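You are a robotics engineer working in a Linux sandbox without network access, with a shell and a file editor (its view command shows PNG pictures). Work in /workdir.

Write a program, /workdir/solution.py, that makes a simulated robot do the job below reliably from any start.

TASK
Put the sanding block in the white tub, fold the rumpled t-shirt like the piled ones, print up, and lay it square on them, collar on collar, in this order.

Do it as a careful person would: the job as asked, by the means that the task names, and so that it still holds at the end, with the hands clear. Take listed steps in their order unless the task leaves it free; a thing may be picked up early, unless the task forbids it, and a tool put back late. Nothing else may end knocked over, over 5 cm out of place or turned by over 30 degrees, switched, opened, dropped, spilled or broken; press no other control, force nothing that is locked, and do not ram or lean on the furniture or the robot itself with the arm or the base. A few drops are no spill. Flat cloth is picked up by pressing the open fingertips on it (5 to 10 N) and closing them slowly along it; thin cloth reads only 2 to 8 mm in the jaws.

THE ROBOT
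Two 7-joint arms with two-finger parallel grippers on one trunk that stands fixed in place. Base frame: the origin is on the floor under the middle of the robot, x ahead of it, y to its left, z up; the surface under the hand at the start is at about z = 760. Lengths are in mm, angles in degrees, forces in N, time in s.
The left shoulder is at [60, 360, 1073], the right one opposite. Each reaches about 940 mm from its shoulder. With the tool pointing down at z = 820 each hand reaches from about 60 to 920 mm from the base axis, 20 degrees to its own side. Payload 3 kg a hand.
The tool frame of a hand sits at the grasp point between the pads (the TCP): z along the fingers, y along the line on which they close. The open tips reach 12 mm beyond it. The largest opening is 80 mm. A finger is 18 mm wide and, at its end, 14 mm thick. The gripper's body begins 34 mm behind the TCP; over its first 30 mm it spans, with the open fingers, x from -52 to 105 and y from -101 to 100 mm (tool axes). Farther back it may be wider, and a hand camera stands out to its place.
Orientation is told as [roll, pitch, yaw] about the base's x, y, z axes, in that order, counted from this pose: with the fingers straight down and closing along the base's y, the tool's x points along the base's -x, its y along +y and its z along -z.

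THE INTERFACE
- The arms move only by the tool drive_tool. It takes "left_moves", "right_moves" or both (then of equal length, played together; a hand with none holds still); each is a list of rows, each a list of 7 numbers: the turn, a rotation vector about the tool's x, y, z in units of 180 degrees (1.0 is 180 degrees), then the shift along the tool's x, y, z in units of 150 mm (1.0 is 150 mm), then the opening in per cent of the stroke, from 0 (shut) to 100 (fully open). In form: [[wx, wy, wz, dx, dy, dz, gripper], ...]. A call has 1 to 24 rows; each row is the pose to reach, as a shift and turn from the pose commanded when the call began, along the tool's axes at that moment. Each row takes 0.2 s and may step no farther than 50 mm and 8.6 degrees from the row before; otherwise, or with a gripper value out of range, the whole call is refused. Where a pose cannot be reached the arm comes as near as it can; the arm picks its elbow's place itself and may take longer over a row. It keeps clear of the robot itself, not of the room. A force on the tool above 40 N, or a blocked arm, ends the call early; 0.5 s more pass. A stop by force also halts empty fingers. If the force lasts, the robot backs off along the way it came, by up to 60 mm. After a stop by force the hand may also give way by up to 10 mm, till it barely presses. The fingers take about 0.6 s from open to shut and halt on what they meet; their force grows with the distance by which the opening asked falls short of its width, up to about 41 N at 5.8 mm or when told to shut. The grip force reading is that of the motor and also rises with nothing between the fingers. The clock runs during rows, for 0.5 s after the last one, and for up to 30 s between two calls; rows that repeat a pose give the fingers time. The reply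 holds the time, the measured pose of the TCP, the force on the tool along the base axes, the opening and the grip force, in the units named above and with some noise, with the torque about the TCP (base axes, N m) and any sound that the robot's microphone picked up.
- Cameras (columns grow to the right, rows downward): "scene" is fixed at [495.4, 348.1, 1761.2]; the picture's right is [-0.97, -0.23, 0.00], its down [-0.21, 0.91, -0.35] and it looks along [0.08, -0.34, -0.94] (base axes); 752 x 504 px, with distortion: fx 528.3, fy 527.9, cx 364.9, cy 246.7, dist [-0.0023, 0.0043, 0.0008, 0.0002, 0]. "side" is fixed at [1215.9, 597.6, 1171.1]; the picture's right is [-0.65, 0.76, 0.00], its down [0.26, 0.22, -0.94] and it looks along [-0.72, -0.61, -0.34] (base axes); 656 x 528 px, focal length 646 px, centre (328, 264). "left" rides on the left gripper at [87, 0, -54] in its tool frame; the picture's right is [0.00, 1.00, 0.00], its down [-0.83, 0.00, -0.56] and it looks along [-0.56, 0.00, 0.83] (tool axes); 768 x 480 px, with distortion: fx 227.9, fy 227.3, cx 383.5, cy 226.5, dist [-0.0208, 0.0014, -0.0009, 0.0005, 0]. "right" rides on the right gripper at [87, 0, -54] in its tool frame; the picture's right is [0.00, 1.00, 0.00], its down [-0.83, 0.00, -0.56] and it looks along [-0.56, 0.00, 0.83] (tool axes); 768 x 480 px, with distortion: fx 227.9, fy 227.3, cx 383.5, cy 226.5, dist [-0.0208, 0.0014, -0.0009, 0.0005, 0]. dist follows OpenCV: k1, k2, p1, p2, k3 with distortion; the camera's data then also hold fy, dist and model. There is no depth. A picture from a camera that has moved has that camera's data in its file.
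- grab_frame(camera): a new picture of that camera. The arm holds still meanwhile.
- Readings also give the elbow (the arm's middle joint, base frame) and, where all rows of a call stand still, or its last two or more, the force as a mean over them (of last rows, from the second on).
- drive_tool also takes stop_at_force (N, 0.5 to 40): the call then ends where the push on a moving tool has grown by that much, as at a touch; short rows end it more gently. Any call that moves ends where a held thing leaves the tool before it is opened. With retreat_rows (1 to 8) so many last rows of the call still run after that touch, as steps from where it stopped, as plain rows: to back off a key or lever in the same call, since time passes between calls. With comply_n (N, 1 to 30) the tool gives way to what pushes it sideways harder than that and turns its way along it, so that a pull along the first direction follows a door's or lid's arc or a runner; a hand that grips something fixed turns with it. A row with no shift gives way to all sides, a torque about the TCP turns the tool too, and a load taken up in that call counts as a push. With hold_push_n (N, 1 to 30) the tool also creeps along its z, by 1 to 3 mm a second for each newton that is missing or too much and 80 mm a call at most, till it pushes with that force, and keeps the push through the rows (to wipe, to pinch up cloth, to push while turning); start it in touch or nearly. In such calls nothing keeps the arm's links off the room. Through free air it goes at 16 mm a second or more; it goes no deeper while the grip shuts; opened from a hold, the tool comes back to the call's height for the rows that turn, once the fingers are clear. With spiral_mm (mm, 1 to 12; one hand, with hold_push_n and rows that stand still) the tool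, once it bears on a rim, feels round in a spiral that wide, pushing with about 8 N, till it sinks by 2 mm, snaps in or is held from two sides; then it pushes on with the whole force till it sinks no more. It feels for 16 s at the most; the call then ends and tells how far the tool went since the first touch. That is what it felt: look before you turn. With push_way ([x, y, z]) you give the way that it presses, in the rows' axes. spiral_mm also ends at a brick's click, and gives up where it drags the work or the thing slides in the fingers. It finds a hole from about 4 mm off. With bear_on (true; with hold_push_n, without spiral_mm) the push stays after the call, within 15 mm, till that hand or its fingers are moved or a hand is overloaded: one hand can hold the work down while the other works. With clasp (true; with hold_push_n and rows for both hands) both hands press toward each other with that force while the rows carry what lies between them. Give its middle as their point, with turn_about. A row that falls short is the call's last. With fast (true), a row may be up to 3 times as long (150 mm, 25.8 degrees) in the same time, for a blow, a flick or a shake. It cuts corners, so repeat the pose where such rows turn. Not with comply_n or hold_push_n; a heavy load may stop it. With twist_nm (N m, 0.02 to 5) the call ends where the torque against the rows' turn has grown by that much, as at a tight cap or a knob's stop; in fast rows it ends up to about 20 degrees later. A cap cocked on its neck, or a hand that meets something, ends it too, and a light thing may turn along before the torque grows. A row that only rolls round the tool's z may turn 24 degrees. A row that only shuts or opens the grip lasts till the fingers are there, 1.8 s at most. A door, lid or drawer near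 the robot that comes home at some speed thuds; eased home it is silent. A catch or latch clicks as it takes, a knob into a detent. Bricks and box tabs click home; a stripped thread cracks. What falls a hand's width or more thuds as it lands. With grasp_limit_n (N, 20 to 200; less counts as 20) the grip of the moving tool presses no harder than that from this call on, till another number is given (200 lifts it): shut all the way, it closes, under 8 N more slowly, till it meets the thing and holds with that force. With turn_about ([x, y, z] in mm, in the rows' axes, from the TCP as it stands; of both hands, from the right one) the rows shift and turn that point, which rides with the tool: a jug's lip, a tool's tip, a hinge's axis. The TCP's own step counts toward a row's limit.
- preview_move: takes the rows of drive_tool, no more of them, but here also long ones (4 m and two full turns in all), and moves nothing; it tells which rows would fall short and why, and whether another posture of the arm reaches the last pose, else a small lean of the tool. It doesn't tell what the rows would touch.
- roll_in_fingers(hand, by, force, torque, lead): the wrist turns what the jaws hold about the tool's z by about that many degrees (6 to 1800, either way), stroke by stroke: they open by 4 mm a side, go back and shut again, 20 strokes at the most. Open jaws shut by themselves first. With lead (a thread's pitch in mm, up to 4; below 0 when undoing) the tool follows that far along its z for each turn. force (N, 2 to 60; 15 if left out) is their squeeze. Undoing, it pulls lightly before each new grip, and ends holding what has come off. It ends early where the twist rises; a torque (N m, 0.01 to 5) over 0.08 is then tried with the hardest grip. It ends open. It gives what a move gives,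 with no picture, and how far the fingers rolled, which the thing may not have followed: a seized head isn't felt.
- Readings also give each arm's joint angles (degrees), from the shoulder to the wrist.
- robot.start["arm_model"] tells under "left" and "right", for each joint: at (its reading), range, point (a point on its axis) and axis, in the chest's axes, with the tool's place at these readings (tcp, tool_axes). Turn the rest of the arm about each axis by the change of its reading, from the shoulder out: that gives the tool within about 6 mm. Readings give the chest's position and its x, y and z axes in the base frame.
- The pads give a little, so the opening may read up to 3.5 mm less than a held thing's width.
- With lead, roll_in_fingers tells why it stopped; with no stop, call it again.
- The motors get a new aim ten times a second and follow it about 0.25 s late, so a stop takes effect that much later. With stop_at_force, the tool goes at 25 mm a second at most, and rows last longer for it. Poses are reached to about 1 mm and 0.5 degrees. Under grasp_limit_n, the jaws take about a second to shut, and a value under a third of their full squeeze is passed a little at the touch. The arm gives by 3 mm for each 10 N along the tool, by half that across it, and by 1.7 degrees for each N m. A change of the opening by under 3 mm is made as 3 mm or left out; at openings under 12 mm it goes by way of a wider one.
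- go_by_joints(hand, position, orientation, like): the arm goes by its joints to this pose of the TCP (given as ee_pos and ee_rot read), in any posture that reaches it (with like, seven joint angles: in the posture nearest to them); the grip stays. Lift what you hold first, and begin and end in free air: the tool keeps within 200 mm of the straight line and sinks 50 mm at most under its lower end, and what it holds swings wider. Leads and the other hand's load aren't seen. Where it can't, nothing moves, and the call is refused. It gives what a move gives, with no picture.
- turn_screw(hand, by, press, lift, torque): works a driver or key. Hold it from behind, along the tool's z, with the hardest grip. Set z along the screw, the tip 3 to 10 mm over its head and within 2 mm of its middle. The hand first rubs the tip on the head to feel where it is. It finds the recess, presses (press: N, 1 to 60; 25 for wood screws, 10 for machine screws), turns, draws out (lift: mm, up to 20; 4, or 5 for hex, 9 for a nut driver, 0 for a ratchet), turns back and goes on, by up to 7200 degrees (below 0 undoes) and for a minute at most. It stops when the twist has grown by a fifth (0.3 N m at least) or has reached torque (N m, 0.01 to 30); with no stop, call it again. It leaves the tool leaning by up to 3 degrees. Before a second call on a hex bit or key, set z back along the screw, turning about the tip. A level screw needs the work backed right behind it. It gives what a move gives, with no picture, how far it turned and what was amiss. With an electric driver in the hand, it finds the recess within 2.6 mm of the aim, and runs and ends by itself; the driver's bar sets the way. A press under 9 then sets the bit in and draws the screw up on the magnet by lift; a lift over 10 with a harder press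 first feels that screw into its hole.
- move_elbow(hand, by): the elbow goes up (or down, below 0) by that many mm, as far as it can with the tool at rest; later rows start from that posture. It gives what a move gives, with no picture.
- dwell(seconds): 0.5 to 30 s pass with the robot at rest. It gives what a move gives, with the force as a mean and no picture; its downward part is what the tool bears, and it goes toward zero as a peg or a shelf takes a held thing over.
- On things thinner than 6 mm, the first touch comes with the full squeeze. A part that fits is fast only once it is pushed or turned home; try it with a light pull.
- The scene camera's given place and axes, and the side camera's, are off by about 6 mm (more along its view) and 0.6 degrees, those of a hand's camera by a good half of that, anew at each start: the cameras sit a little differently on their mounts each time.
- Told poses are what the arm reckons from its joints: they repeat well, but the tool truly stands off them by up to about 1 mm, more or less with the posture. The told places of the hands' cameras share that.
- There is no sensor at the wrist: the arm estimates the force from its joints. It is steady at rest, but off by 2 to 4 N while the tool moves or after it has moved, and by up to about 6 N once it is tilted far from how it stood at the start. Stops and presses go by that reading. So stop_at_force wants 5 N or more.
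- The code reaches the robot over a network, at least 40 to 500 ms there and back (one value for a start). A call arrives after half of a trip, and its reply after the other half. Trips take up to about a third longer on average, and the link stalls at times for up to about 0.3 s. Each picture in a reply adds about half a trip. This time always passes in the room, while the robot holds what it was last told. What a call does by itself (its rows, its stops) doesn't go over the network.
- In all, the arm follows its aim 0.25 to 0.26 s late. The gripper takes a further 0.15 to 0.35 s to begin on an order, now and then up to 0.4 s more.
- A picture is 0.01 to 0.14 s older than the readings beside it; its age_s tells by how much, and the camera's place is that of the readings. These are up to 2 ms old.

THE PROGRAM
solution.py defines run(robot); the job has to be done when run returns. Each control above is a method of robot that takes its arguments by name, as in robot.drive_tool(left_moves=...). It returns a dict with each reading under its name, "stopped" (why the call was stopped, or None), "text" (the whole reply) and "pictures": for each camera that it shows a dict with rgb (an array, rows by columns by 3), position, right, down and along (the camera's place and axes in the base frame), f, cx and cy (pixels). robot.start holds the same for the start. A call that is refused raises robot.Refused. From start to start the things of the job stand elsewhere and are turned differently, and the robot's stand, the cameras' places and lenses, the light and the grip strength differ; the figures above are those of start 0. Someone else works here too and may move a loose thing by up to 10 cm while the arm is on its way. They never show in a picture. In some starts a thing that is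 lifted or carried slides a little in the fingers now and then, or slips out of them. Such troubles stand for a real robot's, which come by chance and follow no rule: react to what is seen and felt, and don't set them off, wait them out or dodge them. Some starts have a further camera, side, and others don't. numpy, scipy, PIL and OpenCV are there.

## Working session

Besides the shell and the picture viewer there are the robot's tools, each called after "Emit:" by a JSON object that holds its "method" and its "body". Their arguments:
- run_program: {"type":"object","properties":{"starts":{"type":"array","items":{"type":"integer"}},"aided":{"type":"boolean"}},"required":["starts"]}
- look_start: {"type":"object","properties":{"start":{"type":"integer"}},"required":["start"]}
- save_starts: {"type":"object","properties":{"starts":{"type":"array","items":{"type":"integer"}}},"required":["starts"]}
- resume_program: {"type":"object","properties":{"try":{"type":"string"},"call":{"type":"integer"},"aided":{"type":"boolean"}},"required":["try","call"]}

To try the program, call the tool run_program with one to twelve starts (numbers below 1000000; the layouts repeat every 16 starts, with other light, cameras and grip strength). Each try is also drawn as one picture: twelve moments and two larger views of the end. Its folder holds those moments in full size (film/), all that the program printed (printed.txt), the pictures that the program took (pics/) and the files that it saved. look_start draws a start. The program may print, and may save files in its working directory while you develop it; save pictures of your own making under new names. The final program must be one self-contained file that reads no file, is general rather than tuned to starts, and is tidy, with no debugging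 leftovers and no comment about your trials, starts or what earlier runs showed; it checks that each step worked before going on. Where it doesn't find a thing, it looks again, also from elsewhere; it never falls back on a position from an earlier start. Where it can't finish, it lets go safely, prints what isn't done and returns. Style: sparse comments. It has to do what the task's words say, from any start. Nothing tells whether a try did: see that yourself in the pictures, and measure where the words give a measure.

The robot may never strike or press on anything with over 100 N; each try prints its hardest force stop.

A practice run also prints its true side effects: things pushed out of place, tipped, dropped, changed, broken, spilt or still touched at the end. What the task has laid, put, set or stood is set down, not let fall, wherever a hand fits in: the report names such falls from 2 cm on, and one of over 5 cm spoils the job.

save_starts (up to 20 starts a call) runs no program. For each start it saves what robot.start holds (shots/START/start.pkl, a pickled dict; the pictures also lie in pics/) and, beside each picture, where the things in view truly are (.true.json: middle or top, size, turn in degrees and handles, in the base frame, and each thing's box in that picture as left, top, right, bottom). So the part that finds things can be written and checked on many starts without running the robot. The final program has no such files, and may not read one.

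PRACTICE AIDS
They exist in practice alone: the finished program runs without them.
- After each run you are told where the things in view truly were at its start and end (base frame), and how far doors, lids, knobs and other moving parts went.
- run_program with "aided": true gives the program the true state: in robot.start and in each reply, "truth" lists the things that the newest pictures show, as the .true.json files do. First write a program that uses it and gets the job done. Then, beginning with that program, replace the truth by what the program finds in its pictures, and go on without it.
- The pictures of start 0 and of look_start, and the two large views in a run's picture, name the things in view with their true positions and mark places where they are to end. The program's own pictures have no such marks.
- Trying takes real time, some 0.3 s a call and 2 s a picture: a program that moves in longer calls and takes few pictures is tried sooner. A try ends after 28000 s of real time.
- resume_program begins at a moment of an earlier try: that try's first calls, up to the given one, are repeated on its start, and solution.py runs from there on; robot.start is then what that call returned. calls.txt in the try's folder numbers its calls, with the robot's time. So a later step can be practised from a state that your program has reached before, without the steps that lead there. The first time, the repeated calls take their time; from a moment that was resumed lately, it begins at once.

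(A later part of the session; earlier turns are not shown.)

```bash
cd /workdir && python3 tools/final.py && cp solution.py keep/final_062.py && wc -l solution.py && ls
```

```text
undefined: set()
1447 lines; longest 141 ; DEV left: []
1446 solution.py
__pycache__
dev
keep
pics
runs
shots
solution.py
src
start0
tools
view
```

```bash
cd /workdir && cat src/a_base.py | head -400
```

```text
"""Put the sanding block in the tub, then fold the t-shirt and lay it on the pile.

Lengths are in mm and angles in degrees, in the base frame. The state of a hand is
[x, y, z, yaw, lean about x, lean about y, opening].
"""
import heapq
import itertools
from collections import namedtuple
from contextlib import contextmanager, suppress

import cv2
import numpy as np
from scipy.spatial.transform import Rotation

HANDS = ("left", "right")
SIDE = {"left": 1, "right": -1}
SHOULDER = {h: np.array([60.0, 360.0 * SIDE[h], 1073.0]) for h in HANDS}
DOWN = np.diag([-1.0, 1.0, -1.0])

TABLE = 760.0
TIP = TABLE + 12  # height of the TCP when the fingertips touch the table
CRUISE = TABLE + 150
HIGH = TABLE + 330  # from here up a hand may swing freely

BLOCK = (85.0, 55.0, 29.0)
TUB = (300.0, 230.0, 80.0)
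PILE = (205.0, 178.0, 51.0)
LEVEL = np.zeros(2)
ROUNDS = 24  # moves allowed for spreading the shirt out


def log(*words, **options):  #DEV
    with open("dev.txt", "a") as f: print(*words, file=f, **options)  #DEV


class Trouble(Exception):
    """A step did not go as planned; it may be tried again."""


class Blocked(Trouble):
    """A move was not begun because there is no room for it."""


def unit(v):
    return np.asarray(v, float) / max(np.linalg.norm(v), 1e-9)


def way(angle):
    return np.array([np.cos(np.radians(angle)), np.sin(np.radians(angle))])


def angle_of(v):
    return float(np.degrees(np.arctan2(v[1], v[0])))


def across(v):
    return np.array([-v[1], v[0]])


def wrap(angle, period=360.0):
    return (angle + period / 2) % period - period / 2


def gap(a, b):
    return float(np.linalg.norm(np.subtract(a, b)))


def state(xy, z, yaw, opening, lean=(0.0, 0.0)):
    return np.array([xy[0], xy[1], z, yaw, lean[0], lean[1], opening], float)


def changed(s, xy=None, z=None, opening=None, up=0.0):
    s = s.copy()
    s[:2] = s[:2] if xy is None else xy
    s[2] = (s[2] if z is None else z) + up
    s[6] = s[6] if opening is None else opening
    return s


def leaning(direction, degrees):
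    """The lean that swings the fingertips toward a horizontal direction."""
    return -across(unit(direction[:2])) * degrees


def axes(s):
    lean, yaw = (cv2.Rodrigues(np.radians(turn))[0] for turn in ([s[4], s[5], 0.0], [0.0, 0.0, s[3]]))
    return lean @ yaw @ DOWN


def rectangle(centre, yaw, length, width):
    u = way(yaw)
    signs = ((1, 1), (-1, 1), (-1, -1), (1, -1))
    return np.array([centre + a * length / 2 * u + b * width / 2 * across(u) for a, b in signs])


class Frame:
    """Places on a shirt: u runs from the origin against the heading, v across it to the left."""

    def __init__(self, origin, heading):
        self.origin, self.heading = origin, heading
        self.u, self.v = -way(heading), across(way(heading))

    def at(self, u, v):
        return self.origin + u * self.u + v * self.v

    def of(self, points):
        return (points - self.origin) @ self.u, (points - self.origin) @ self.v


def arch(a, b, rise, sway=(0.0, 0.0)):
    """States that lead from a to b over an arch, with an extra lean at its top."""
    top = state((0, 0), rise, 0, 0, sway)
    return [changed(a + (b - a) * (1 - np.cos(t)) / 2 + top * np.sin(t), opening=0) for t in np.linspace(0, np.pi, 11)[1:]]


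def cut(start, legs, step, repeat=True):
    """Cuts legs, each {hand: state}, into rows that are short enough."""
    now = {h: start[h] for leg in legs for h in leg}
    rows = []
    for leg in legs:
        goal = {**now, **leg}
        n = int(repeat or any(gap(goal[h], now[h]) > 2 for h in now))
        for h in now:
            d = goal[h] - now[h]
            turn = max(np.linalg.norm(d[3:6]), np.degrees(np.linalg.norm(cv2.Rodrigues(axes(now[h]).T @ axes(goal[h]))[0])))
            n = max(n, int(np.ceil(max(np.linalg.norm(d[:3]) / step, turn / 7.5))))
        for k in range(1, n + 1):
            rows.append({h: changed(now[h] + (goal[h] - now[h]) * k / n, opening=goal[h][6]) for h in now})
        now = goal
    return rows


class Arms:
    """Drives the hands through lists of states and keeps the latest readings."""

    def __init__(self, robot):
        self.robot = robot
        self.last = robot.start
        self.at = {h: state((0, 0), 0, 0, self.width(h)) for h in HANDS}
        self.tint = {}
        self.linkage = {h: Linkage(robot.start, h) for h in HANDS}
        self.take(robot.start)

    def take(self, reply):
        self.last = reply
        for h in HANDS:
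            turn = Rotation.from_euler("xyz", reply[h + "_ee_rot"], degrees=True)
            up = turn.apply([0.0, 0.0, 1.0])
            lean = across(unit(up[:2])) * np.degrees(np.arccos(np.clip(up[2], -1, 1)))
            rest = Rotation.from_rotvec([*lean, 0.0], degrees=True).inv() * turn
            old = self.at[h]
            yaw = old[3] + wrap(angle_of(rest.apply([1.0, 0.0, 0.0])) - old[3])
            self.at[h] = np.array([*reply[h + "_ee_pos"], yaw, *lean, old[6]])

    def width(self, h):
        return self.last[h + "_width"]

    def joints(self, h):
        return np.radians(self.last[h + "_joint angles"])

    def stray(self, h, joints):
        """How far a hand strays from its place while the arm goes to other joints for it."""
        return max(gap(self.linkage[h].pose(q)[0], self.at[h][:3]) for q in np.linspace(self.joints(h), joints, 5))

    def swivel(self, h, joints):
        """Swings an elbow toward the posture given, if the robot finds a way."""
        with suppress(self.robot.Refused):
            self.take(self.robot.go_by_joints(hand=h, position=self.last[h + "_ee_pos"], orientation=self.last[h + "_ee_rot"],
                                              like=np.degrees(joints).tolist()))

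    def raise_elbow(self, h):
        with suppress(self.robot.Refused):
            self.take(self.robot.move_elbow(hand=h, by=300))

    def go(self, *legs, step=45.0, **options):
        """Returns why the robot stopped early, or None."""
        rows = cut(self.at, legs, step)
        while rows:
            part, moves = rows[:20], {}
            for h in part[0]:
                p, frame = self.at[h][:3], axes(self.at[h])
                moves[h + "_moves"] = [
                    [*(Rotation.from_matrix(frame.T @ axes(r[h])).as_rotvec() / np.pi).tolist(),
                     *(frame.T @ (r[h][:3] - p) / 150).tolist(), float(np.clip(r[h][6] / 0.8, 0, 100))]
                    for r in part]
            try:
                reply = self.robot.drive_tool(**moves, **options)
            except self.robot.Refused as refusal:
                return str(refusal)
            self.at.update(part[-1])
            self.take(reply)
            if reply["stopped"]:
                return reply["stopped"]
            if "hold_push_n" not in options and any(gap(self.at[h][:3], s[:3]) > 20 for h, s in part[-1].items()):
                log("SHORT", [s.round().tolist() for s in part[-1].values()], [l for l in reply["text"].split("\n") if "reach" in l])  #DEV
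                return "a hand fell short of its goal"
            rows = cut(self.at, rows[20:], step + 1)
        return None

    def move(self, *legs, **options):
        stopped = self.go(*legs, **options)
        if stopped:
            raise Trouble(f"a move was stopped: {stopped}")

    def look(self, h):
        picture = self.robot.grab_frame(camera=h)["pictures"][h]
        view = View(picture, self.at[h], self.width(h), self.tint.get(h))
        self.tint[h] = view.tint
        return view
```

Emit:
{"method": "run_program", "body": {"starts": [230,231,232,233,234,235,236,237,244,239,240,249]}}

```text
start 230: the program ran to its end; ended at 315 s after 153 calls; force stops 0; side effects: none; picture: runs/062_start230/film.png
truly, at the start (base frame, mm): sanding block middle [525.0, -351.0, 774.0], turned 147.0 degrees; shirt tub top [660.0, 198.0, 764.0], turned -87.0 degrees; yellow t-shirt middle [342.0, -136.0, 792.0], its own corners (two of the hem, then the upper outer ends) [[263.0, -139.0, 761.0], [335.0, -132.0, 761.0], [390.0, -235.0, 761.0], [289.0, -58.0, 761.0]], the middle of its top edge [425.0, -160.0, 765.0], 21% lying open; white tub middle [660.0, 198.0, 800.0], turned -87.0 degrees; folded yellow t-shirt middle [369.0, 170.0, 800.0], turned -87.0 degrees; folded yellow t-shirt middle [370.0, 163.0, 779.0], turned -90.0 degrees; drying box plug middle [670.0, -648.0, 920.0], turned -180.0 degrees; drying box door middle [751.0, -276.0, 887.0], turned to 0.0 degrees (shut 0.0, open 110.0); shirt pile board middle [368.0, 165.0, 764.0], turned -88.0 degrees; drying box knob middle [744.0, -454.0, 840.0], turned to -35.0 degrees (shut -35.0, open 35.0); paint cup middle [670.0, 400.0, 790.0], turned -90.0 degrees; drying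 box cord middle [722.0, -590.0, 791.0]; press screw middle [970.0, 120.0, 963.0], turned to 0.0 degrees (shut 0.0, open 1620.0); bead jar lid middle [820.0, 410.0, 847.0], turned -90.0 degrees
truly, at the end (base frame, mm): sanding block middle [686.0, 201.0, 778.0], turned -180.0 degrees; shirt tub top [660.0, 198.0, 764.0], turned -87.0 degrees; yellow t-shirt middle [355.0, 179.0, 823.0], its own corners (two of the hem, then the upper outer ends) [[438.0, 215.0, 816.0], [426.0, 145.0, 814.0], [400.0, 112.0, 822.0], [369.0, 222.0, 825.0]], the middle of its top edge [482.0, 192.0, 812.0], 29% lying open; folded yellow t-shirt middle [369.0, 170.0, 800.0], turned -87.0 degrees; folded yellow t-shirt middle [370.0, 163.0, 779.0], turned -90.0 degrees; shirt pile board middle [368.0, 165.0, 764.0], turned -88.0 degrees; white tub middle [660.0, 198.0, 800.0], turned -87.0 degrees
truly, parts that move: drying box door turns from 0 (shut) to 110 (open) degrees: 0 at the start, 0 to 0 on the way, 0 at the end; drying box knob turns from -35 (shut) to 35 (open) degrees: -35 at the start, -35 to -35 on the way, -35 at the end; press screw turns from 0 (shut) to 1620 (open) degrees: 0 at the start, 0 to 0 on the way, 0 at the end; press ram slides from 0 (shut) to 36 (open) mm: 0 at the start, 0 to 0 on the way, 0 at the end; press plate slides from 0 (shut) to 14 (open) mm: -0 at the start, -0 to -0 on the way, -0 at the end
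Done: the block is in the tub and the t-shirt lies folded on the pile.

start 231: the program ran to its end; ended at 291 s after 146 calls; force stops 0; side effects: none; picture: runs/062_start231/film.png
truly, at the start (base frame, mm): sanding block middle [592.0, -284.0, 774.0], turned 146.0 degrees; shirt tub top [745.0, 305.0, 764.0], turned -90.0 degrees; yellow t-shirt middle [475.0, 36.0, 792.0], its own corners (two of the hem, then the upper outer ends) [[397.0, 23.0, 761.0], [468.0, 39.0, 761.0], [535.0, -56.0, 761.0], [412.0, 107.0, 761.0]], the middle of its top edge [561.0, 24.0, 765.0], 20% lying open; white tub middle [745.0, 305.0, 800.0], turned -90.0 degrees; folded yellow t-shirt middle [469.0, 358.0, 800.0], turned -89.0 degrees; drying box door middle [851.0, -176.0, 887.0], turned to 0.0 degrees (shut 0.0, open 110.0); folded yellow t-shirt middle [468.0, 350.0, 779.0], turned -91.0 degrees; shirt pile board middle [468.0, 353.0, 764.0], turned -90.0 degrees; drying box knob middle [844.0, -354.0, 840.0], turned to -35.0 degrees (shut -35.0, open 35.0)
truly, at the end (base frame, mm): sanding block middle [761.0, 313.0, 778.0], turned 2.0 degrees; shirt tub top [745.0, 305.0, 764.0], turned -90.0 degrees; yellow t-shirt middle [469.0, 362.0, 822.0], its own corners (two of the hem, then the upper outer ends) [[556.0, 430.0, 814.0], [557.0, 312.0, 815.0], [480.0, 285.0, 821.0], [483.0, 382.0, 819.0]], the middle of its top edge [588.0, 352.0, 805.0], 30% lying open; folded yellow t-shirt middle [469.0, 358.0, 800.0], turned -89.0 degrees; folded yellow t-shirt middle [468.0, 350.0, 779.0], turned -91.0 degrees; shirt pile board middle [468.0, 353.0, 764.0], turned -90.0 degrees; white tub middle [745.0, 305.0, 800.0], turned -90.0 degrees
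truly, parts that move: drying box door turns from 0 (shut) to 110 (open) degrees: 0 at the start, 0 to 0 on the way, 0 at the end; drying box knob turns from -35 (shut) to 35 (open) degrees: -35 at the start, -35 to -35 on the way, -35 at the end; press screw turns from 0 (shut) to 1620 (open) degrees: 0 at the start, 0 to 0 on the way, 0 at the end; press ram slides from 0 (shut) to 36 (open) mm: 0 at the start, 0 to 0 on the way, 0 at the end; press plate slides from 0 (shut) to 14 (open) mm: -0 at the start, -0 to -0 on the way, -0 at the end; drying box fan turns from 0 (shut) to 360 (open) degrees: 0 at the start, 0 to 0 on the way, 0 at the end
Done: the block is in the tub and the t-shirt lies folded on the pile.

start 232: the program ran to its end; ended at 369 s after 177 calls; force stops 0; side effects: none; picture: runs/062_start232/film.png
truly, at the start (base frame, mm): sanding block middle [476.0, -308.0, 774.0], turned -125.0 degrees; shirt tub top [654.0, 299.0, 764.0], turned -90.0 degrees; yellow t-shirt middle [415.0, 12.0, 792.0], its own corners (two of the hem, then the upper outer ends) [[345.0, -25.0, 761.0], [407.0, 12.0, 761.0], [501.0, -58.0, 761.0], [333.0, 59.0, 761.0]], the middle of its top edge [500.0, 26.0, 765.0], 20% lying open; drying box door middle [751.0, -176.0, 887.0], turned to 0.0 degrees (shut 0.0, open 110.0); drying box knob middle [744.0, -354.0, 840.0], turned to -35.0 degrees (shut -35.0, open 35.0); drying box plug middle [670.0, -548.0, 920.0], turned 180.0 degrees; white tub middle [654.0, 299.0, 800.0], turned -90.0 degrees; drying box cord middle [721.0, -490.0, 791.0]; folded yellow t-shirt middle [361.0, 336.0, 800.0], turned -89.0 degrees; folded yellow t-shirt middle [361.0, 328.0, 779.0], turned -92.0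 degrees; shirt pile board middle [360.0, 331.0, 764.0], turned -90.0 degrees; press screw middle [970.0, 219.0, 963.0], turned to 0.0 degrees (shut 0.0, open 1620.0); paint cup middle [670.0, 500.0, 790.0], turned -90.0 degrees
truly, at the end (base frame, mm): sanding block middle [675.0, 296.0, 778.0], turned 1.0 degrees; shirt tub top [654.0, 299.0, 764.0], turned -90.0 degrees; yellow t-shirt middle [340.0, 334.0, 822.0], its own corners (two of the hem, then the upper outer ends) [[421.0, 361.0, 820.0], [420.0, 300.0, 816.0], [380.0, 339.0, 824.0], [354.0, 399.0, 828.0]], the middle of its top edge [451.0, 334.0, 812.0], 28% lying open; folded yellow t-shirt middle [361.0, 336.0, 800.0], turned -89.0 degrees; folded yellow t-shirt middle [361.0, 328.0, 779.0], turned -92.0 degrees; shirt pile board middle [360.0, 331.0, 764.0], turned -90.0 degrees; drying box plug middle [670.0, -548.0, 920.0], turned 180.0 degrees; white tub middle [654.0, 299.0, 800.0], turned -90.0 degrees
truly, parts that move: drying box door turns from 0 (shut) to 110 (open) degrees: 0 at the start, 0 to 0 on the way, 0 at the end; drying box knob turns from -35 (shut) to 35 (open) degrees: -35 at the start, -35 to -35 on the way, -35 at the end; press screw turns from 0 (shut) to 1620 (open) degrees: 0 at the start, 0 to 0 on the way, 0 at the end; kitchen scale tare button slides from 0 (shut) to 2 (open) mm: -0 at the start, -0 to -0 on the way, -0 at the end; press plate slides from 0 (shut) to 14 (open) mm: -0 at the start, -0 to -0 on the way, -0 at the end
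Done: the block is in the tub and the t-shirt lies folded on the pile.

start 233: the program ran to its end; ended at 303 s after 154 calls; force stops 0; side effects: none; picture: runs/062_start233/film.png
truly, at the start (base frame, mm): sanding block middle [620.0, -261.0, 774.0], turned -91.0 degrees; shirt tub top [758.0, 199.0, 764.0], turned -89.0 degrees; yellow t-shirt middle [433.0, -14.0, 792.0], its own corners (two of the hem, then the upper outer ends) [[354.0, -15.0, 761.0], [427.0, -10.0, 761.0], [479.0, -114.0, 761.0], [382.0, 65.0, 761.0]], the middle of its top edge [516.0, -39.0, 765.0], 20% lying open; white tub middle [758.0, 199.0, 800.0], turned -89.0 degrees; folded yellow t-shirt middle [473.0, 224.0, 800.0], turned -88.0 degrees; folded yellow t-shirt middle [473.0, 216.0, 779.0], turned -90.0 degrees; shirt pile board middle [472.0, 219.0, 764.0], turned -89.0 degrees; drying box door middle [851.0, -276.0, 887.0], turned to 0.0 degrees (shut 0.0, open 110.0); paint cup middle [770.0, 400.0, 790.0], turned -90.0 degrees; bead jar lid middle [920.0, 410.0, 847.0], turned -90.0 degrees; drying box knob middle [844.0, -454.0, 840.0], turned to -35.0 degrees (shut -35.0, open 35.0); press screw middle [1070.0, 120.0, 963.0], turned to 0.0 degrees (shut 0.0, open 1620.0)
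truly, at the end (base frame, mm): sanding block middle [784.0, 198.0, 778.0], turned -2.0 degrees; shirt tub top [758.0, 199.0, 764.0], turned -89.0 degrees; yellow t-shirt middle [466.0, 219.0, 822.0], its own corners (two of the hem, then the upper outer ends) [[540.0, 311.0, 818.0], [539.0, 198.0, 818.0], [507.0, 131.0, 816.0], [494.0, 246.0, 822.0]], the middle of its top edge [594.0, 206.0, 806.0], 31% lying open; folded yellow t-shirt middle [473.0, 224.0, 800.0], turned -88.0 degrees; folded yellow t-shirt middle [473.0, 216.0, 779.0], turned -90.0 degrees; shirt pile board middle [472.0, 219.0, 764.0], turned -89.0 degrees; white tub middle [758.0, 199.0, 800.0], turned -89.0 degrees
truly, parts that move: drying box door turns from 0 (shut) to 110 (open) degrees: 0 at the start, 0 to 0 on the way, 0 at the end; drying box knob turns from -35 (shut) to 35 (open) degrees: -35 at the start, -35 to -35 on the way, -35 at the end; press screw turns from 0 (shut) to 1620 (open) degrees: 0 at the start, 0 to 0 on the way, 0 at the end; press plate slides from 0 (shut) to 14 (open) mm: -0 at the start, -0 to -0 on the way, -0 at the end; press ram slides from 0 (shut) to 36 (open) mm: 0 at the start, 0 to 0 on the way, 0 at the end
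Done: the block is in the tub and the t-shirt lies folded on the pile.

start 234: the program ran to its end; ended at 330 s after 183 calls; force stops 0; side effects: none; picture: runs/062_start234/film.png
truly, at the start (base frame, mm): sanding block middle [478.0, -173.0, 774.0], turned -7.0 degrees; shirt tub top [647.0, 288.0, 764.0], turned -90.0 degrees; yellow t-shirt middle [367.0, -4.0, 792.0], its own corners (two of the hem, then the upper outer ends) [[290.0, 17.0, 761.0], [362.0, 2.0, 761.0], [382.0, -114.0, 761.0], [340.0, 86.0, 761.0]], the middle of its top edge [439.0, -52.0, 765.0], 21% lying open; drying box door middle [751.0, -176.0, 887.0], turned to 0.0 degrees (shut 0.0, open 110.0); folded yellow t-shirt middle [373.0, 357.0, 800.0], turned -90.0 degrees; white tub middle [647.0, 288.0, 800.0], turned -90.0 degrees; folded yellow t-shirt middle [372.0, 348.0, 779.0], turned -92.0 degrees; shirt pile board middle [372.0, 352.0, 764.0], turned -91.0 degrees; drying box knob middle [744.0, -354.0, 840.0], turned to -35.0 degrees (shut -35.0, open 35.0); paint cup middle [670.0, 500.0, 790.0], turned -90.0 degrees; bead jar lid middle [820.0, 510.0, 847.0], turned -90.0 degrees
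truly, at the end (base frame, mm): sanding block middle [668.0, 288.0, 778.0], turned 3.0 degrees; shirt tub top [647.0, 288.0, 764.0], turned -90.0 degrees; yellow t-shirt middle [365.0, 362.0, 821.0], its own corners (two of the hem, then the upper outer ends) [[441.0, 450.0, 816.0], [453.0, 292.0, 818.0], [406.0, 300.0, 820.0], [411.0, 447.0, 829.0]], the middle of its top edge [490.0, 350.0, 811.0], 31% lying open; folded yellow t-shirt middle [373.0, 357.0, 800.0], turned -90.0 degrees; folded yellow t-shirt middle [372.0, 348.0, 779.0], turned -92.0 degrees; shirt pile board middle [372.0, 352.0, 764.0], turned -91.0 degrees; white tub middle [647.0, 288.0, 800.0], turned -90.0 degrees; drying box plug middle [670.0, -548.0, 920.0], turned 180.0 degrees
truly, parts that move: drying box door turns from 0 (shut) to 110 (open) degrees: 0 at the start, 0 to 0 on the way, 0 at the end; drying box knob turns from -35 (shut) to 35 (open) degrees: -35 at the start, -35 to -35 on the way, -35 at the end; press screw turns from 0 (shut) to 1620 (open) degrees: 0 at the start, 0 to 0 on the way, 0 at the end; press ram slides from 0 (shut) to 36 (open) mm: 0 at the start, 0 to 0 on the way, 0 at the end; kitchen scale tare button slides from 0 (shut) to 2 (open) mm: -0 at the start, -0 to -0 on the way, -0 at the end; press plate slides from 0 (shut) to 14 (open) mm: -0 at the start, -0 to -0 on the way, -0 at the end; drying box fan turns from 0 (shut) to 360 (open) degrees: 0 at the start, 0 to 0 on the way, 0 at the end
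block: a move was stopped: stopped in row 4 (left hand): the held thing left the tool; the commanded pose is now the measured one
block: a move was stopped: stopped in row 7 (left hand): the held thing left the tool; the commanded pose is now the measured one
block: a move was stopped: stopped in row 5 (left hand): the held thing left the tool; the commanded pose is now the measured one
Done: the block is in the tub and the t-shirt lies folded on the pile.

start 235: the program ran to its end; ended at 313 s after 154 calls; force stops 0; side effects: none; picture: runs/062_start235/film.png
truly, at the start (base frame, mm): sanding block middle [571.0, -339.0, 774.0], turned -101.0 degrees; shirt tub top [745.0, 205.0, 764.0], turned -90.0 degrees; yellow t-shirt middle [420.0, -117.0, 792.0], its own corners (two of the hem, then the upper outer ends) [[340.0, -117.0, 761.0], [413.0, -113.0, 761.0], [463.0, -218.0, 761.0], [369.0, -37.0, 761.0]], the middle of its top edge [502.0, -144.0, 765.0], 20% lying open; folded yellow t-shirt middle [464.0, 281.0, 800.0], turned -91.0 degrees; folded yellow t-shirt middle [463.0, 271.0, 779.0], turned -93.0 degrees; drying box door middle [851.0, -276.0, 887.0], turned to 0.0 degrees (shut 0.0, open 110.0); shirt pile board middle [462.0, 276.0, 764.0], turned -92.0 degrees; white tub middle [745.0, 205.0, 800.0], turned -90.0 degrees; drying box knob middle [844.0, -454.0, 840.0], turned to -35.0 degrees (shut -35.0, open 35.0); drying box plug middle [770.0, -648.0, 920.0], turned 180.0 degrees; paint cup middle [770.0, 400.0, 790.0], turned -90.0 degrees
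truly, at the end (base frame, mm): sanding block middle [773.0, 209.0, 778.0], turned -179.0 degrees; shirt tub top [745.0, 205.0, 764.0], turned -90.0 degrees; yellow t-shirt middle [453.0, 275.0, 823.0], its own corners (two of the hem, then the upper outer ends) [[529.0, 347.0, 817.0], [513.0, 204.0, 816.0], [466.0, 214.0, 827.0], [478.0, 330.0, 824.0]], the middle of its top edge [582.0, 262.0, 810.0], 31% lying open; folded yellow t-shirt middle [464.0, 281.0, 800.0], turned -91.0 degrees; folded yellow t-shirt middle [463.0, 271.0, 779.0], turned -93.0 degrees; shirt pile board middle [462.0, 276.0, 764.0], turned -92.0 degrees; white tub middle [745.0, 205.0, 800.0], turned -90.0 degrees
truly, parts that move: drying box door turns from 0 (shut) to 110 (open) degrees: 0 at the start, 0 to 0 on the way, 0 at the end; drying box knob turns from -35 (shut) to 35 (open) degrees: -35 at the start, -35 to -35 on the way, -35 at the end; press ram slides from 0 (shut) to 36 (open) mm: 0 at the start, 0 to 0 on the way, 0 at the end; press plate slides from 0 (shut) to 14 (open) mm: -0 at the start, -0 to -0 on the way, -0 at the end; press screw turns from 0 (shut) to 1620 (open) degrees: 0 at the start, 0 to 0 on the way, 0 at the end; drying box fan turns from 0 (shut) to 360 (open) degrees: 0 at the start, 0 to 0 on the way, 0 at the end
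Done: the block is in the tub and the t-shirt lies folded on the pile.

start 236: the program ran to its end; ended at 361 s after 154 calls; force stops 0; side effects: none; picture: runs/062_start236/film.png
truly, at the start (base frame, mm): sanding block middle [651.0, -205.0, 774.0], turned -5.0 degrees; shirt tub top [853.0, 301.0, 764.0], turned -91.0 degrees; yellow t-shirt middle [544.0, 43.0, 792.0], its own corners (two of the hem, then the upper outer ends) [[465.0, 36.0, 761.0], [537.0, 47.0, 761.0], [597.0, -53.0, 761.0], [486.0, 118.0, 761.0]], the middle of its top edge [628.0, 24.0, 765.0], 20% lying open; folded yellow t-shirt middle [563.0, 344.0, 800.0], turned -88.0 degrees; folded yellow t-shirt middle [563.0, 336.0, 779.0], turned -90.0 degrees; shirt pile board middle [562.0, 339.0, 764.0], turned -89.0 degrees; white tub middle [853.0, 301.0, 800.0], turned -91.0 degrees
truly, at the end (base frame, mm): sanding block middle [879.0, 302.0, 778.0], turned 0.0 degrees; shirt tub top [853.0, 301.0, 764.0], turned -91.0 degrees; yellow t-shirt middle [555.0, 340.0, 823.0], its own corners (two of the hem, then the upper outer ends) [[643.0, 408.0, 815.0], [622.0, 301.0, 813.0], [581.0, 272.0, 829.0], [574.0, 369.0, 818.0]], the middle of its top edge [682.0, 333.0, 809.0], 29% lying open; folded yellow t-shirt middle [563.0, 344.0, 800.0], turned -88.0 degrees; folded yellow t-shirt middle [563.0, 336.0, 779.0], turned -90.0 degrees; shirt pile board middle [562.0, 339.0, 764.0], turned -89.0 degrees; white tub middle [853.0, 301.0, 800.0], turned -91.0 degrees
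truly, parts that move: drying box door turns from 0 (shut) to 110 (open) degrees: 0 at the start, 0 to 0 on the way, 0 at the end; drying box knob turns from -35 (shut) to 35 (open) degrees: -35 at the start, -35 to -35 on the way, -35 at the end; kitchen scale tare button slides from 0 (shut) to 2 (open) mm: -0 at the start, -0 to -0 on the way, -0 at the end; press ram slides from 0 (shut) to 36 (open) mm: 0 at the start, 0 to 0 on the way, 0 at the end; press plate slides from 0 (shut) to 14 (open) mm: -0 at the start, -0 to -0 on the way, -0 at the end; press screw turns from 0 (shut) to 1620 (open) degrees: 0 at the start, 0 to 0 on the way, 0 at the end
block: a move was stopped: stopped in row 5 (left hand): the held thing left the tool; the commanded pose is now the measured one
Done: the block is in the tub and the t-shirt lies folded on the pile.

start 237: the program ran to its end; ended at 382 s after 158 calls; force stops 0; side effects: none; picture: runs/062_start237/film.png
truly, at the start (base frame, mm): sanding block middle [696.0, -160.0, 774.0], turned 127.0 degrees; shirt tub top [845.0, 305.0, 764.0], turned -90.0 degrees; yellow t-shirt middle [543.0, 49.0, 792.0], its own corners (two of the hem, then the upper outer ends) [[469.0, 21.0, 761.0], [536.0, 50.0, 761.0], [619.0, -31.0, 761.0], [468.0, 106.0, 761.0]], the middle of its top edge [630.0, 51.0, 765.0], 20% lying open; folded yellow t-shirt middle [567.0, 382.0, 800.0], turned -87.0 degrees; folded yellow t-shirt middle [568.0, 375.0, 779.0], turned -89.0 degrees; shirt pile board middle [566.0, 377.0, 764.0], turned -88.0 degrees; white tub middle [845.0, 305.0, 800.0], turned -90.0 degrees; drying box door middle [951.0, -176.0, 887.0], turned to 0.0 degrees (shut 0.0, open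 110.0); drying box plug middle [870.0, -548.0, 920.0], turned 180.0 degrees; drying box knob middle [944.0, -354.0, 840.0], turned to -35.0 degrees (shut -35.0, open 35.0); paint cup middle [870.0, 500.0, 790.0], turned -90.0 degrees
truly, at the end (base frame, mm): sanding block middle [867.0, 303.0, 778.0], turned 179.0 degrees; shirt tub top [845.0, 305.0, 764.0], turned -90.0 degrees; yellow t-shirt middle [556.0, 385.0, 823.0], its own corners (two of the hem, then the upper outer ends) [[638.0, 448.0, 812.0], [624.0, 343.0, 816.0], [586.0, 328.0, 822.0], [564.0, 407.0, 826.0]], the middle of its top edge [686.0, 402.0, 808.0], 30% lying open; folded yellow t-shirt middle [567.0, 382.0, 800.0], turned -87.0 degrees; folded yellow t-shirt middle [568.0, 375.0, 779.0], turned -89.0 degrees; shirt pile board middle [566.0, 377.0, 764.0], turned -88.0 degrees; white tub middle [845.0, 305.0, 800.0], turned -90.0 degrees
truly, parts that move: drying box door turns from 0 (shut) to 110 (open) degrees: 0 at the start, 0 to 0 on the way, 0 at the end; drying box knob turns from -35 (shut) to 35 (open) degrees: -35 at the start, -35 to -35 on the way, -35 at the end; kitchen scale tare button slides from 0 (shut) to 2 (open) mm: -0 at the start, -0 to -0 on the way, -0 at the end; press plate slides from 0 (shut) to 14 (open) mm: -0 at the start, -0 to -0 on the way, -0 at the end; press screw turns from 0 (shut) to 1620 (open) degrees: 0 at the start, 0 to 0 on the way, 0 at the end; drying box fan turns from 0 (shut) to 360 (open) degrees: 0 at the start, 0 to 0 on the way, 0 at the end
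block: a move was stopped: stopped in row 1 (left hand): the held thing left the tool; the commanded pose is now the measured one
Done: the block is in the tub and the t-shirt lies folded on the pile.

start 244: the program ran to its end; ended at 1005 s after 492 calls; force stops 0; side effects: none; picture: runs/062_start244/film.png
truly, at the start (base frame, mm): sanding block middle [609.0, -259.0, 774.0], turned -31.0 degrees; shirt tub top [795.0, 255.0, 764.0], turned -90.0 degrees; yellow t-shirt middle [488.0, 35.0, 792.0], its own corners (two of the hem, then the upper outer ends) [[412.0, 14.0, 761.0], [481.0, 37.0, 761.0], [557.0, -51.0, 761.0], [418.0, 99.0, 761.0]], the middle of its top edge [574.0, 30.0, 765.0], 21% lying open; folded yellow t-shirt middle [514.0, 327.0, 800.0], turned -85.0 degrees; folded yellow t-shirt middle [516.0, 321.0, 779.0], turned -88.0 degrees; shirt pile board middle [514.0, 322.0, 764.0], turned -86.0 degrees; white tub middle [795.0, 255.0, 800.0], turned -90.0 degrees; drying box door middle [901.0, -226.0, 887.0], turned to 0.0 degrees (shut 0.0, open 110.0); paint cup middle [820.0, 450.0, 790.0], turned -90.0 degrees; drying box knob middle [894.0, -404.0, 840.0], turned to -35.0 degrees (shut -35.0, open 35.0)
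truly, at the end (base frame, mm): sanding block middle [818.0, 255.0, 778.0], turned -1.0 degrees; shirt tub top [795.0, 255.0, 764.0], turned -90.0 degrees; yellow t-shirt middle [499.0, 323.0, 823.0], its own corners (two of the hem, then the upper outer ends) [[584.0, 345.0, 815.0], [547.0, 276.0, 816.0], [576.0, 267.0, 811.0], [536.0, 396.0, 818.0]], the middle of its top edge [628.0, 345.0, 812.0], 31% lying open; folded yellow t-shirt middle [514.0, 327.0, 800.0], turned -85.0 degrees; folded yellow t-shirt middle [516.0, 321.0, 779.0], turned -88.0 degrees; shirt pile board middle [514.0, 322.0, 764.0], turned -86.0 degrees; white tub middle [795.0, 255.0, 800.0], turned -90.0 degrees
truly, parts that move: drying box door turns from 0 (shut) to 110 (open) degrees: 0 at the start, 0 to 0 on the way, 0 at the end; drying box knob turns from -35 (shut) to 35 (open) degrees: -35 at the start, -35 to -35 on the way, -35 at the end; kitchen scale tare button slides from 0 (shut) to 2 (open) mm: -0 at the start, -0 to -0 on the way, -0 at the end; press plate slides from 0 (shut) to 14 (open) mm: -0 at the start, -0 to -0 on the way, -0 at the end; press screw turns from 0 (shut) to 1620 (open) degrees: 0 at the start, 0 to 0 on the way, 0 at the end; press ram slides from 0 (shut) to 36 (open) mm: 0 at the start, 0 to 0 on the way, 0 at the end; drying box fan turns from 0 (shut) to 360 (open) degrees: 0 at the start, 0 to 0 on the way, 0 at the end
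block: the fingers did not close on the block
shirt: the folded shirt is out of shape
Done: the block is in the tub and the t-shirt lies folded on the pile.

start 239: the program ran to its end; ended at 313 s after 151 calls; force stops 0; side effects: none; picture: runs/062_start239/film.png
truly, at the start (base frame, mm): sanding block middle [493.0, -201.0, 774.0], turned -29.0 degrees; shirt tub top [646.0, 295.0, 764.0], turned -87.0 degrees; yellow t-shirt middle [332.0, 82.0, 792.0], its own corners (two of the hem, then the upper outer ends) [[258.0, 54.0, 761.0], [325.0, 83.0, 761.0], [409.0, 2.0, 761.0], [257.0, 139.0, 761.0]], the middle of its top edge [419.0, 85.0, 765.0], 21% lying open; drying box door middle [751.0, -176.0, 887.0], turned to 0.0 degrees (shut 0.0, open 110.0); drying box knob middle [744.0, -354.0, 840.0], turned to -35.0 degrees (shut -35.0, open 35.0); drying box plug middle [670.0, -548.0, 920.0], turned 180.0 degrees; folded yellow t-shirt middle [364.0, 362.0, 800.0], turned -91.0 degrees; white tub middle [646.0, 295.0, 800.0], turned -87.0 degrees; folded yellow t-shirt middle [362.0, 352.0, 779.0], turned -93.0 degrees; shirt pile board middle [362.0, 357.0, 764.0], turned -92.0 degrees; drying box cord middle [721.0, -490.0, 791.0]; paint cup middle [670.0, 500.0, 790.0], turned -90.0 degrees
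truly, at the end (base frame, mm): sanding block middle [670.0, 298.0, 778.0], turned 2.0 degrees; shirt tub top [646.0, 295.0, 764.0], turned -87.0 degrees; yellow t-shirt middle [354.0, 354.0, 822.0], its own corners (two of the hem, then the upper outer ends) [[443.0, 410.0, 817.0], [443.0, 315.0, 818.0], [364.0, 296.0, 821.0], [361.0, 357.0, 820.0]], the middle of its top edge [473.0, 345.0, 812.0], 29% lying open; folded yellow t-shirt middle [364.0, 361.0, 800.0], turned -91.0 degrees; folded yellow t-shirt middle [363.0, 352.0, 779.0], turned -93.0 degrees; shirt pile board middle [362.0, 357.0, 764.0], turned -92.0 degrees; white tub middle [646.0, 295.0, 800.0], turned -87.0 degrees; drying box plug middle [670.0, -548.0, 920.0], turned 180.0 degrees
truly, parts that move: drying box door turns from 0 (shut) to 110 (open) degrees: 0 at the start, 0 to 0 on the way, 0 at the end; drying box knob turns from -35 (shut) to 35 (open) degrees: -35 at the start, -35 to -35 on the way, -35 at the end; press screw turns from 0 (shut) to 1620 (open) degrees: 0 at the start, 0 to 0 on the way, 0 at the end; kitchen scale tare button slides from 0 (shut) to 2 (open) mm: -0 at the start, -0 to -0 on the way, -0 at the end; press plate slides from 0 (shut) to 14 (open) mm: -0 at the start, -0 to -0 on the way, -0 at the end; press ram slides from 0 (shut) to 36 (open) mm: 0 at the start, 0 to 0 on the way, 0 at the end; drying box fan turns from 0 (shut) to 360 (open) degrees: 0 at the start, 0 to 0 on the way, 0 at the end
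Done: the block is in the tub and the t-shirt lies folded on the pile.

start 240: the program ran to its end; ended at 372 s after 164 calls; force stops 0; side effects: none; picture: runs/062_start240/film.png
truly, at the start (base frame, mm): sanding block middle [602.0, -239.0, 774.0], turned -116.0 degrees; shirt tub top [816.0, 253.0, 764.0], turned -90.0 degrees; yellow t-shirt middle [502.0, 30.0, 792.0], its own corners (two of the hem, then the upper outer ends) [[423.0, 34.0, 761.0], [496.0, 34.0, 761.0], [540.0, -74.0, 761.0], [456.0, 112.0, 761.0]], the middle of its top edge [583.0, -2.0, 765.0], 20% lying open; folded yellow t-shirt middle [519.0, 337.0, 800.0], turned -92.0 degrees; folded yellow t-shirt middle [518.0, 326.0, 779.0], turned -94.0 degrees; shirt pile board middle [518.0, 332.0, 764.0], turned -93.0 degrees; white tub middle [816.0, 253.0, 800.0], turned -90.0 degrees
truly, at the end (base frame, mm): sanding block middle [836.0, 251.0, 778.0], turned -180.0 degrees; shirt tub top [816.0, 253.0, 764.0], turned -90.0 degrees; yellow t-shirt middle [512.0, 339.0, 822.0], its own corners (two of the hem, then the upper outer ends) [[553.0, 380.0, 817.0], [540.0, 285.0, 815.0], [560.0, 292.0, 819.0], [559.0, 339.0, 812.0]], the middle of its top edge [642.0, 319.0, 789.0], 32% lying open; folded yellow t-shirt middle [519.0, 337.0, 800.0], turned -92.0 degrees; folded yellow t-shirt middle [518.0, 326.0, 779.0], turned -94.0 degrees; shirt pile board middle [518.0, 332.0, 764.0], turned -93.0 degrees; white tub middle [816.0, 253.0, 800.0], turned -90.0 degrees
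truly, parts that move: drying box door turns from 0 (shut) to 110 (open) degrees: 0 at the start, 0 to 0 on the way, 0 at the end; drying box knob turns from -35 (shut) to 35 (open) degrees: -35 at the start, -35 to -35 on the way, -35 at the end; press plate slides from 0 (shut) to 14 (open) mm: -0 at the start, -0 to -0 on the way, -0 at the end; press screw turns from 0 (shut) to 1620 (open) degrees: 0 at the start, 0 to 0 on the way, 0 at the end; press ram slides from 0 (shut) to 36 (open) mm: 0 at the start, 0 to 0 on the way, 0 at the end; drying box fan turns from 0 (shut) to 360 (open) degrees: 0 at the start, 0 to 0 on the way, 0 at the end
block: a move was stopped: stopped in row 5 (left hand): the held thing left the tool; the commanded pose is now the measured one
Done: the block is in the tub and the t-shirt lies folded on the pile.

start 249: the program ran to its end; ended at 346 s after 167 calls; force stops 0; side effects: none; picture: runs/062_start249/film.png
truly, at the start (base frame, mm): sanding block middle [620.0, -261.0, 774.0], turned -91.0 degrees; shirt tub top [758.0, 199.0, 764.0], turned -89.0 degrees; yellow t-shirt middle [433.0, -14.0, 792.0], its own corners (two of the hem, then the upper outer ends) [[354.0, -15.0, 761.0], [427.0, -10.0, 761.0], [479.0, -114.0, 761.0], [382.0, 65.0, 761.0]], the middle of its top edge [516.0, -39.0, 765.0], 20% lying open; folded yellow t-shirt middle [473.0, 224.0, 800.0], turned -88.0 degrees; folded yellow t-shirt middle [473.0, 216.0, 779.0], turned -90.0 degrees; shirt pile board middle [472.0, 219.0, 764.0], turned -89.0 degrees; white tub middle [758.0, 199.0, 800.0], turned -89.0 degrees
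truly, at the end (base frame, mm): sanding block middle [785.0, 202.0, 778.0], turned 2.0 degrees; shirt tub top [758.0, 199.0, 764.0], turned -89.0 degrees; yellow t-shirt middle [470.0, 218.0, 822.0], its own corners (two of the hem, then the upper outer ends) [[564.0, 261.0, 817.0], [555.0, 193.0, 816.0], [499.0, 151.0, 825.0], [471.0, 280.0, 825.0]], the middle of its top edge [591.0, 223.0, 809.0], 28% lying open; folded yellow t-shirt middle [473.0, 224.0, 800.0], turned -88.0 degrees; folded yellow t-shirt middle [473.0, 216.0, 779.0], turned -90.0 degrees; shirt pile board middle [472.0, 219.0, 764.0], turned -89.0 degrees; white tub middle [758.0, 199.0, 800.0], turned -89.0 degrees
truly, parts that move: drying box door turns from 0 (shut) to 110 (open) degrees: 0 at the start, 0 to 0 on the way, 0 at the end; drying box knob turns from -35 (shut) to 35 (open) degrees: -35 at the start, -35 to -35 on the way, -35 at the end; press plate slides from 0 (shut) to 14 (open) mm: -0 at the start, -0 to -0 on the way, -0 at the end; press screw turns from 0 (shut) to 1620 (open) degrees: 0 at the start, 0 to 0 on the way, 0 at the end; press ram slides from 0 (shut) to 36 (open) mm: 0 at the start, 0 to 0 on the way, 0 at the end; drying box fan turns from 0 (shut) to 360 (open) degrees: 0 at the start, 0 to 0 on the way, 0 at the end
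Done: the block is in the tub and the t-shirt lies folded on the pile.
```

```bash
cd /workdir && python3 tools/stats.py 062 && python3 tools/fin.py 062
```

```text
230 found pile [-11,0,-1] | shift 2 turn 0.6 width 192 ends 114 -127 out L 6 R 5 bulge [2,3] print ['[-22,16,6]', '[-18,16,3]']
231 found pile [-3,6,-1] | shift 10 turn -1.5 width 196 ends 118 -103 out L 15 R -2 bulge [1,3] print ['[-28,4,-3]', '[-30,2,0]']
232 found pile [-10,-6,-1] | shift -11 turn 1.0 width 185 ends 98 -130 out L -11 R 10 bulge [2,1] print ['[-6,-6,0]', '[-6,-2,3]']
233 found pile [-9,-2,-2] | shift -3 turn -1.6 width 196 ends 113 -120 out L 9 R 12 bulge [7,2] print ['[-30,-14,-3]', '[-28,-12,-3]']
234 found pile [-5,-1,0] | shift 2 turn -1.1 width 195 ends 119 -114 out L 10 R 4 bulge [6,1] print ['[-22,-2,-3]', '[-22,-2,-3]']
235 found pile [-8,2,0] | shift -1 turn 0.5 width 190 ends 118 -124 out L 1 R 5 bulge [2,3] print ['[-30,-10,0]', '[-30,-10,0]']
236 found pile [-5,-1,-2] | shift -4 turn -2.3 width 183 ends 121 -112 out L -3 R 6 bulge [3,1] print ['[-26,-4,-3]', '[-26,-4,-3]']
237 found pile [-8,-2,0] | shift 2 turn 1.1 width 190 ends 121 -120 out L 7 R 3 bulge [3,2] print ['[-26,4,6]', '[-28,8,6]']
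239 found pile [-7,0,0] | shift -4 turn -1.0 width 189 ends 115 -114 out L -2 R 7 bulge [2,1] print ['[-18,-10,0]', '[-18,-8,0]']
240 found pile [-5,-3,1] | shift 2 turn -1.5 width 192 ends 119 -125 out L 4 R 5 bulge [1,1] print ['[-40,6,-6]', '[-40,4,-6]']
244 found pile [-11,1,-1] | shift 1 turn 1.2 width 189 ends 116 -133 out L 5 R 4 bulge [2,3] print ['[-20,4,3]', '[-20,8,3]']
249 found pile [-4,-4,0] | shift -8 turn -0.9 width 182 ends 114 -107 out L -8 R 10 bulge [1,2] print ['[-24,-10,3]', '[-24,-12,3]']
[-7.3, -0.8, -0.6, -1.1, -0.5, 189.9, 115.7, -119.0, 2.8, 5.7] [2.6, 2.9, 0.9, 5.3, 1.2, 4.6, 5.9, 9.0, 7.4, 3.6]
```

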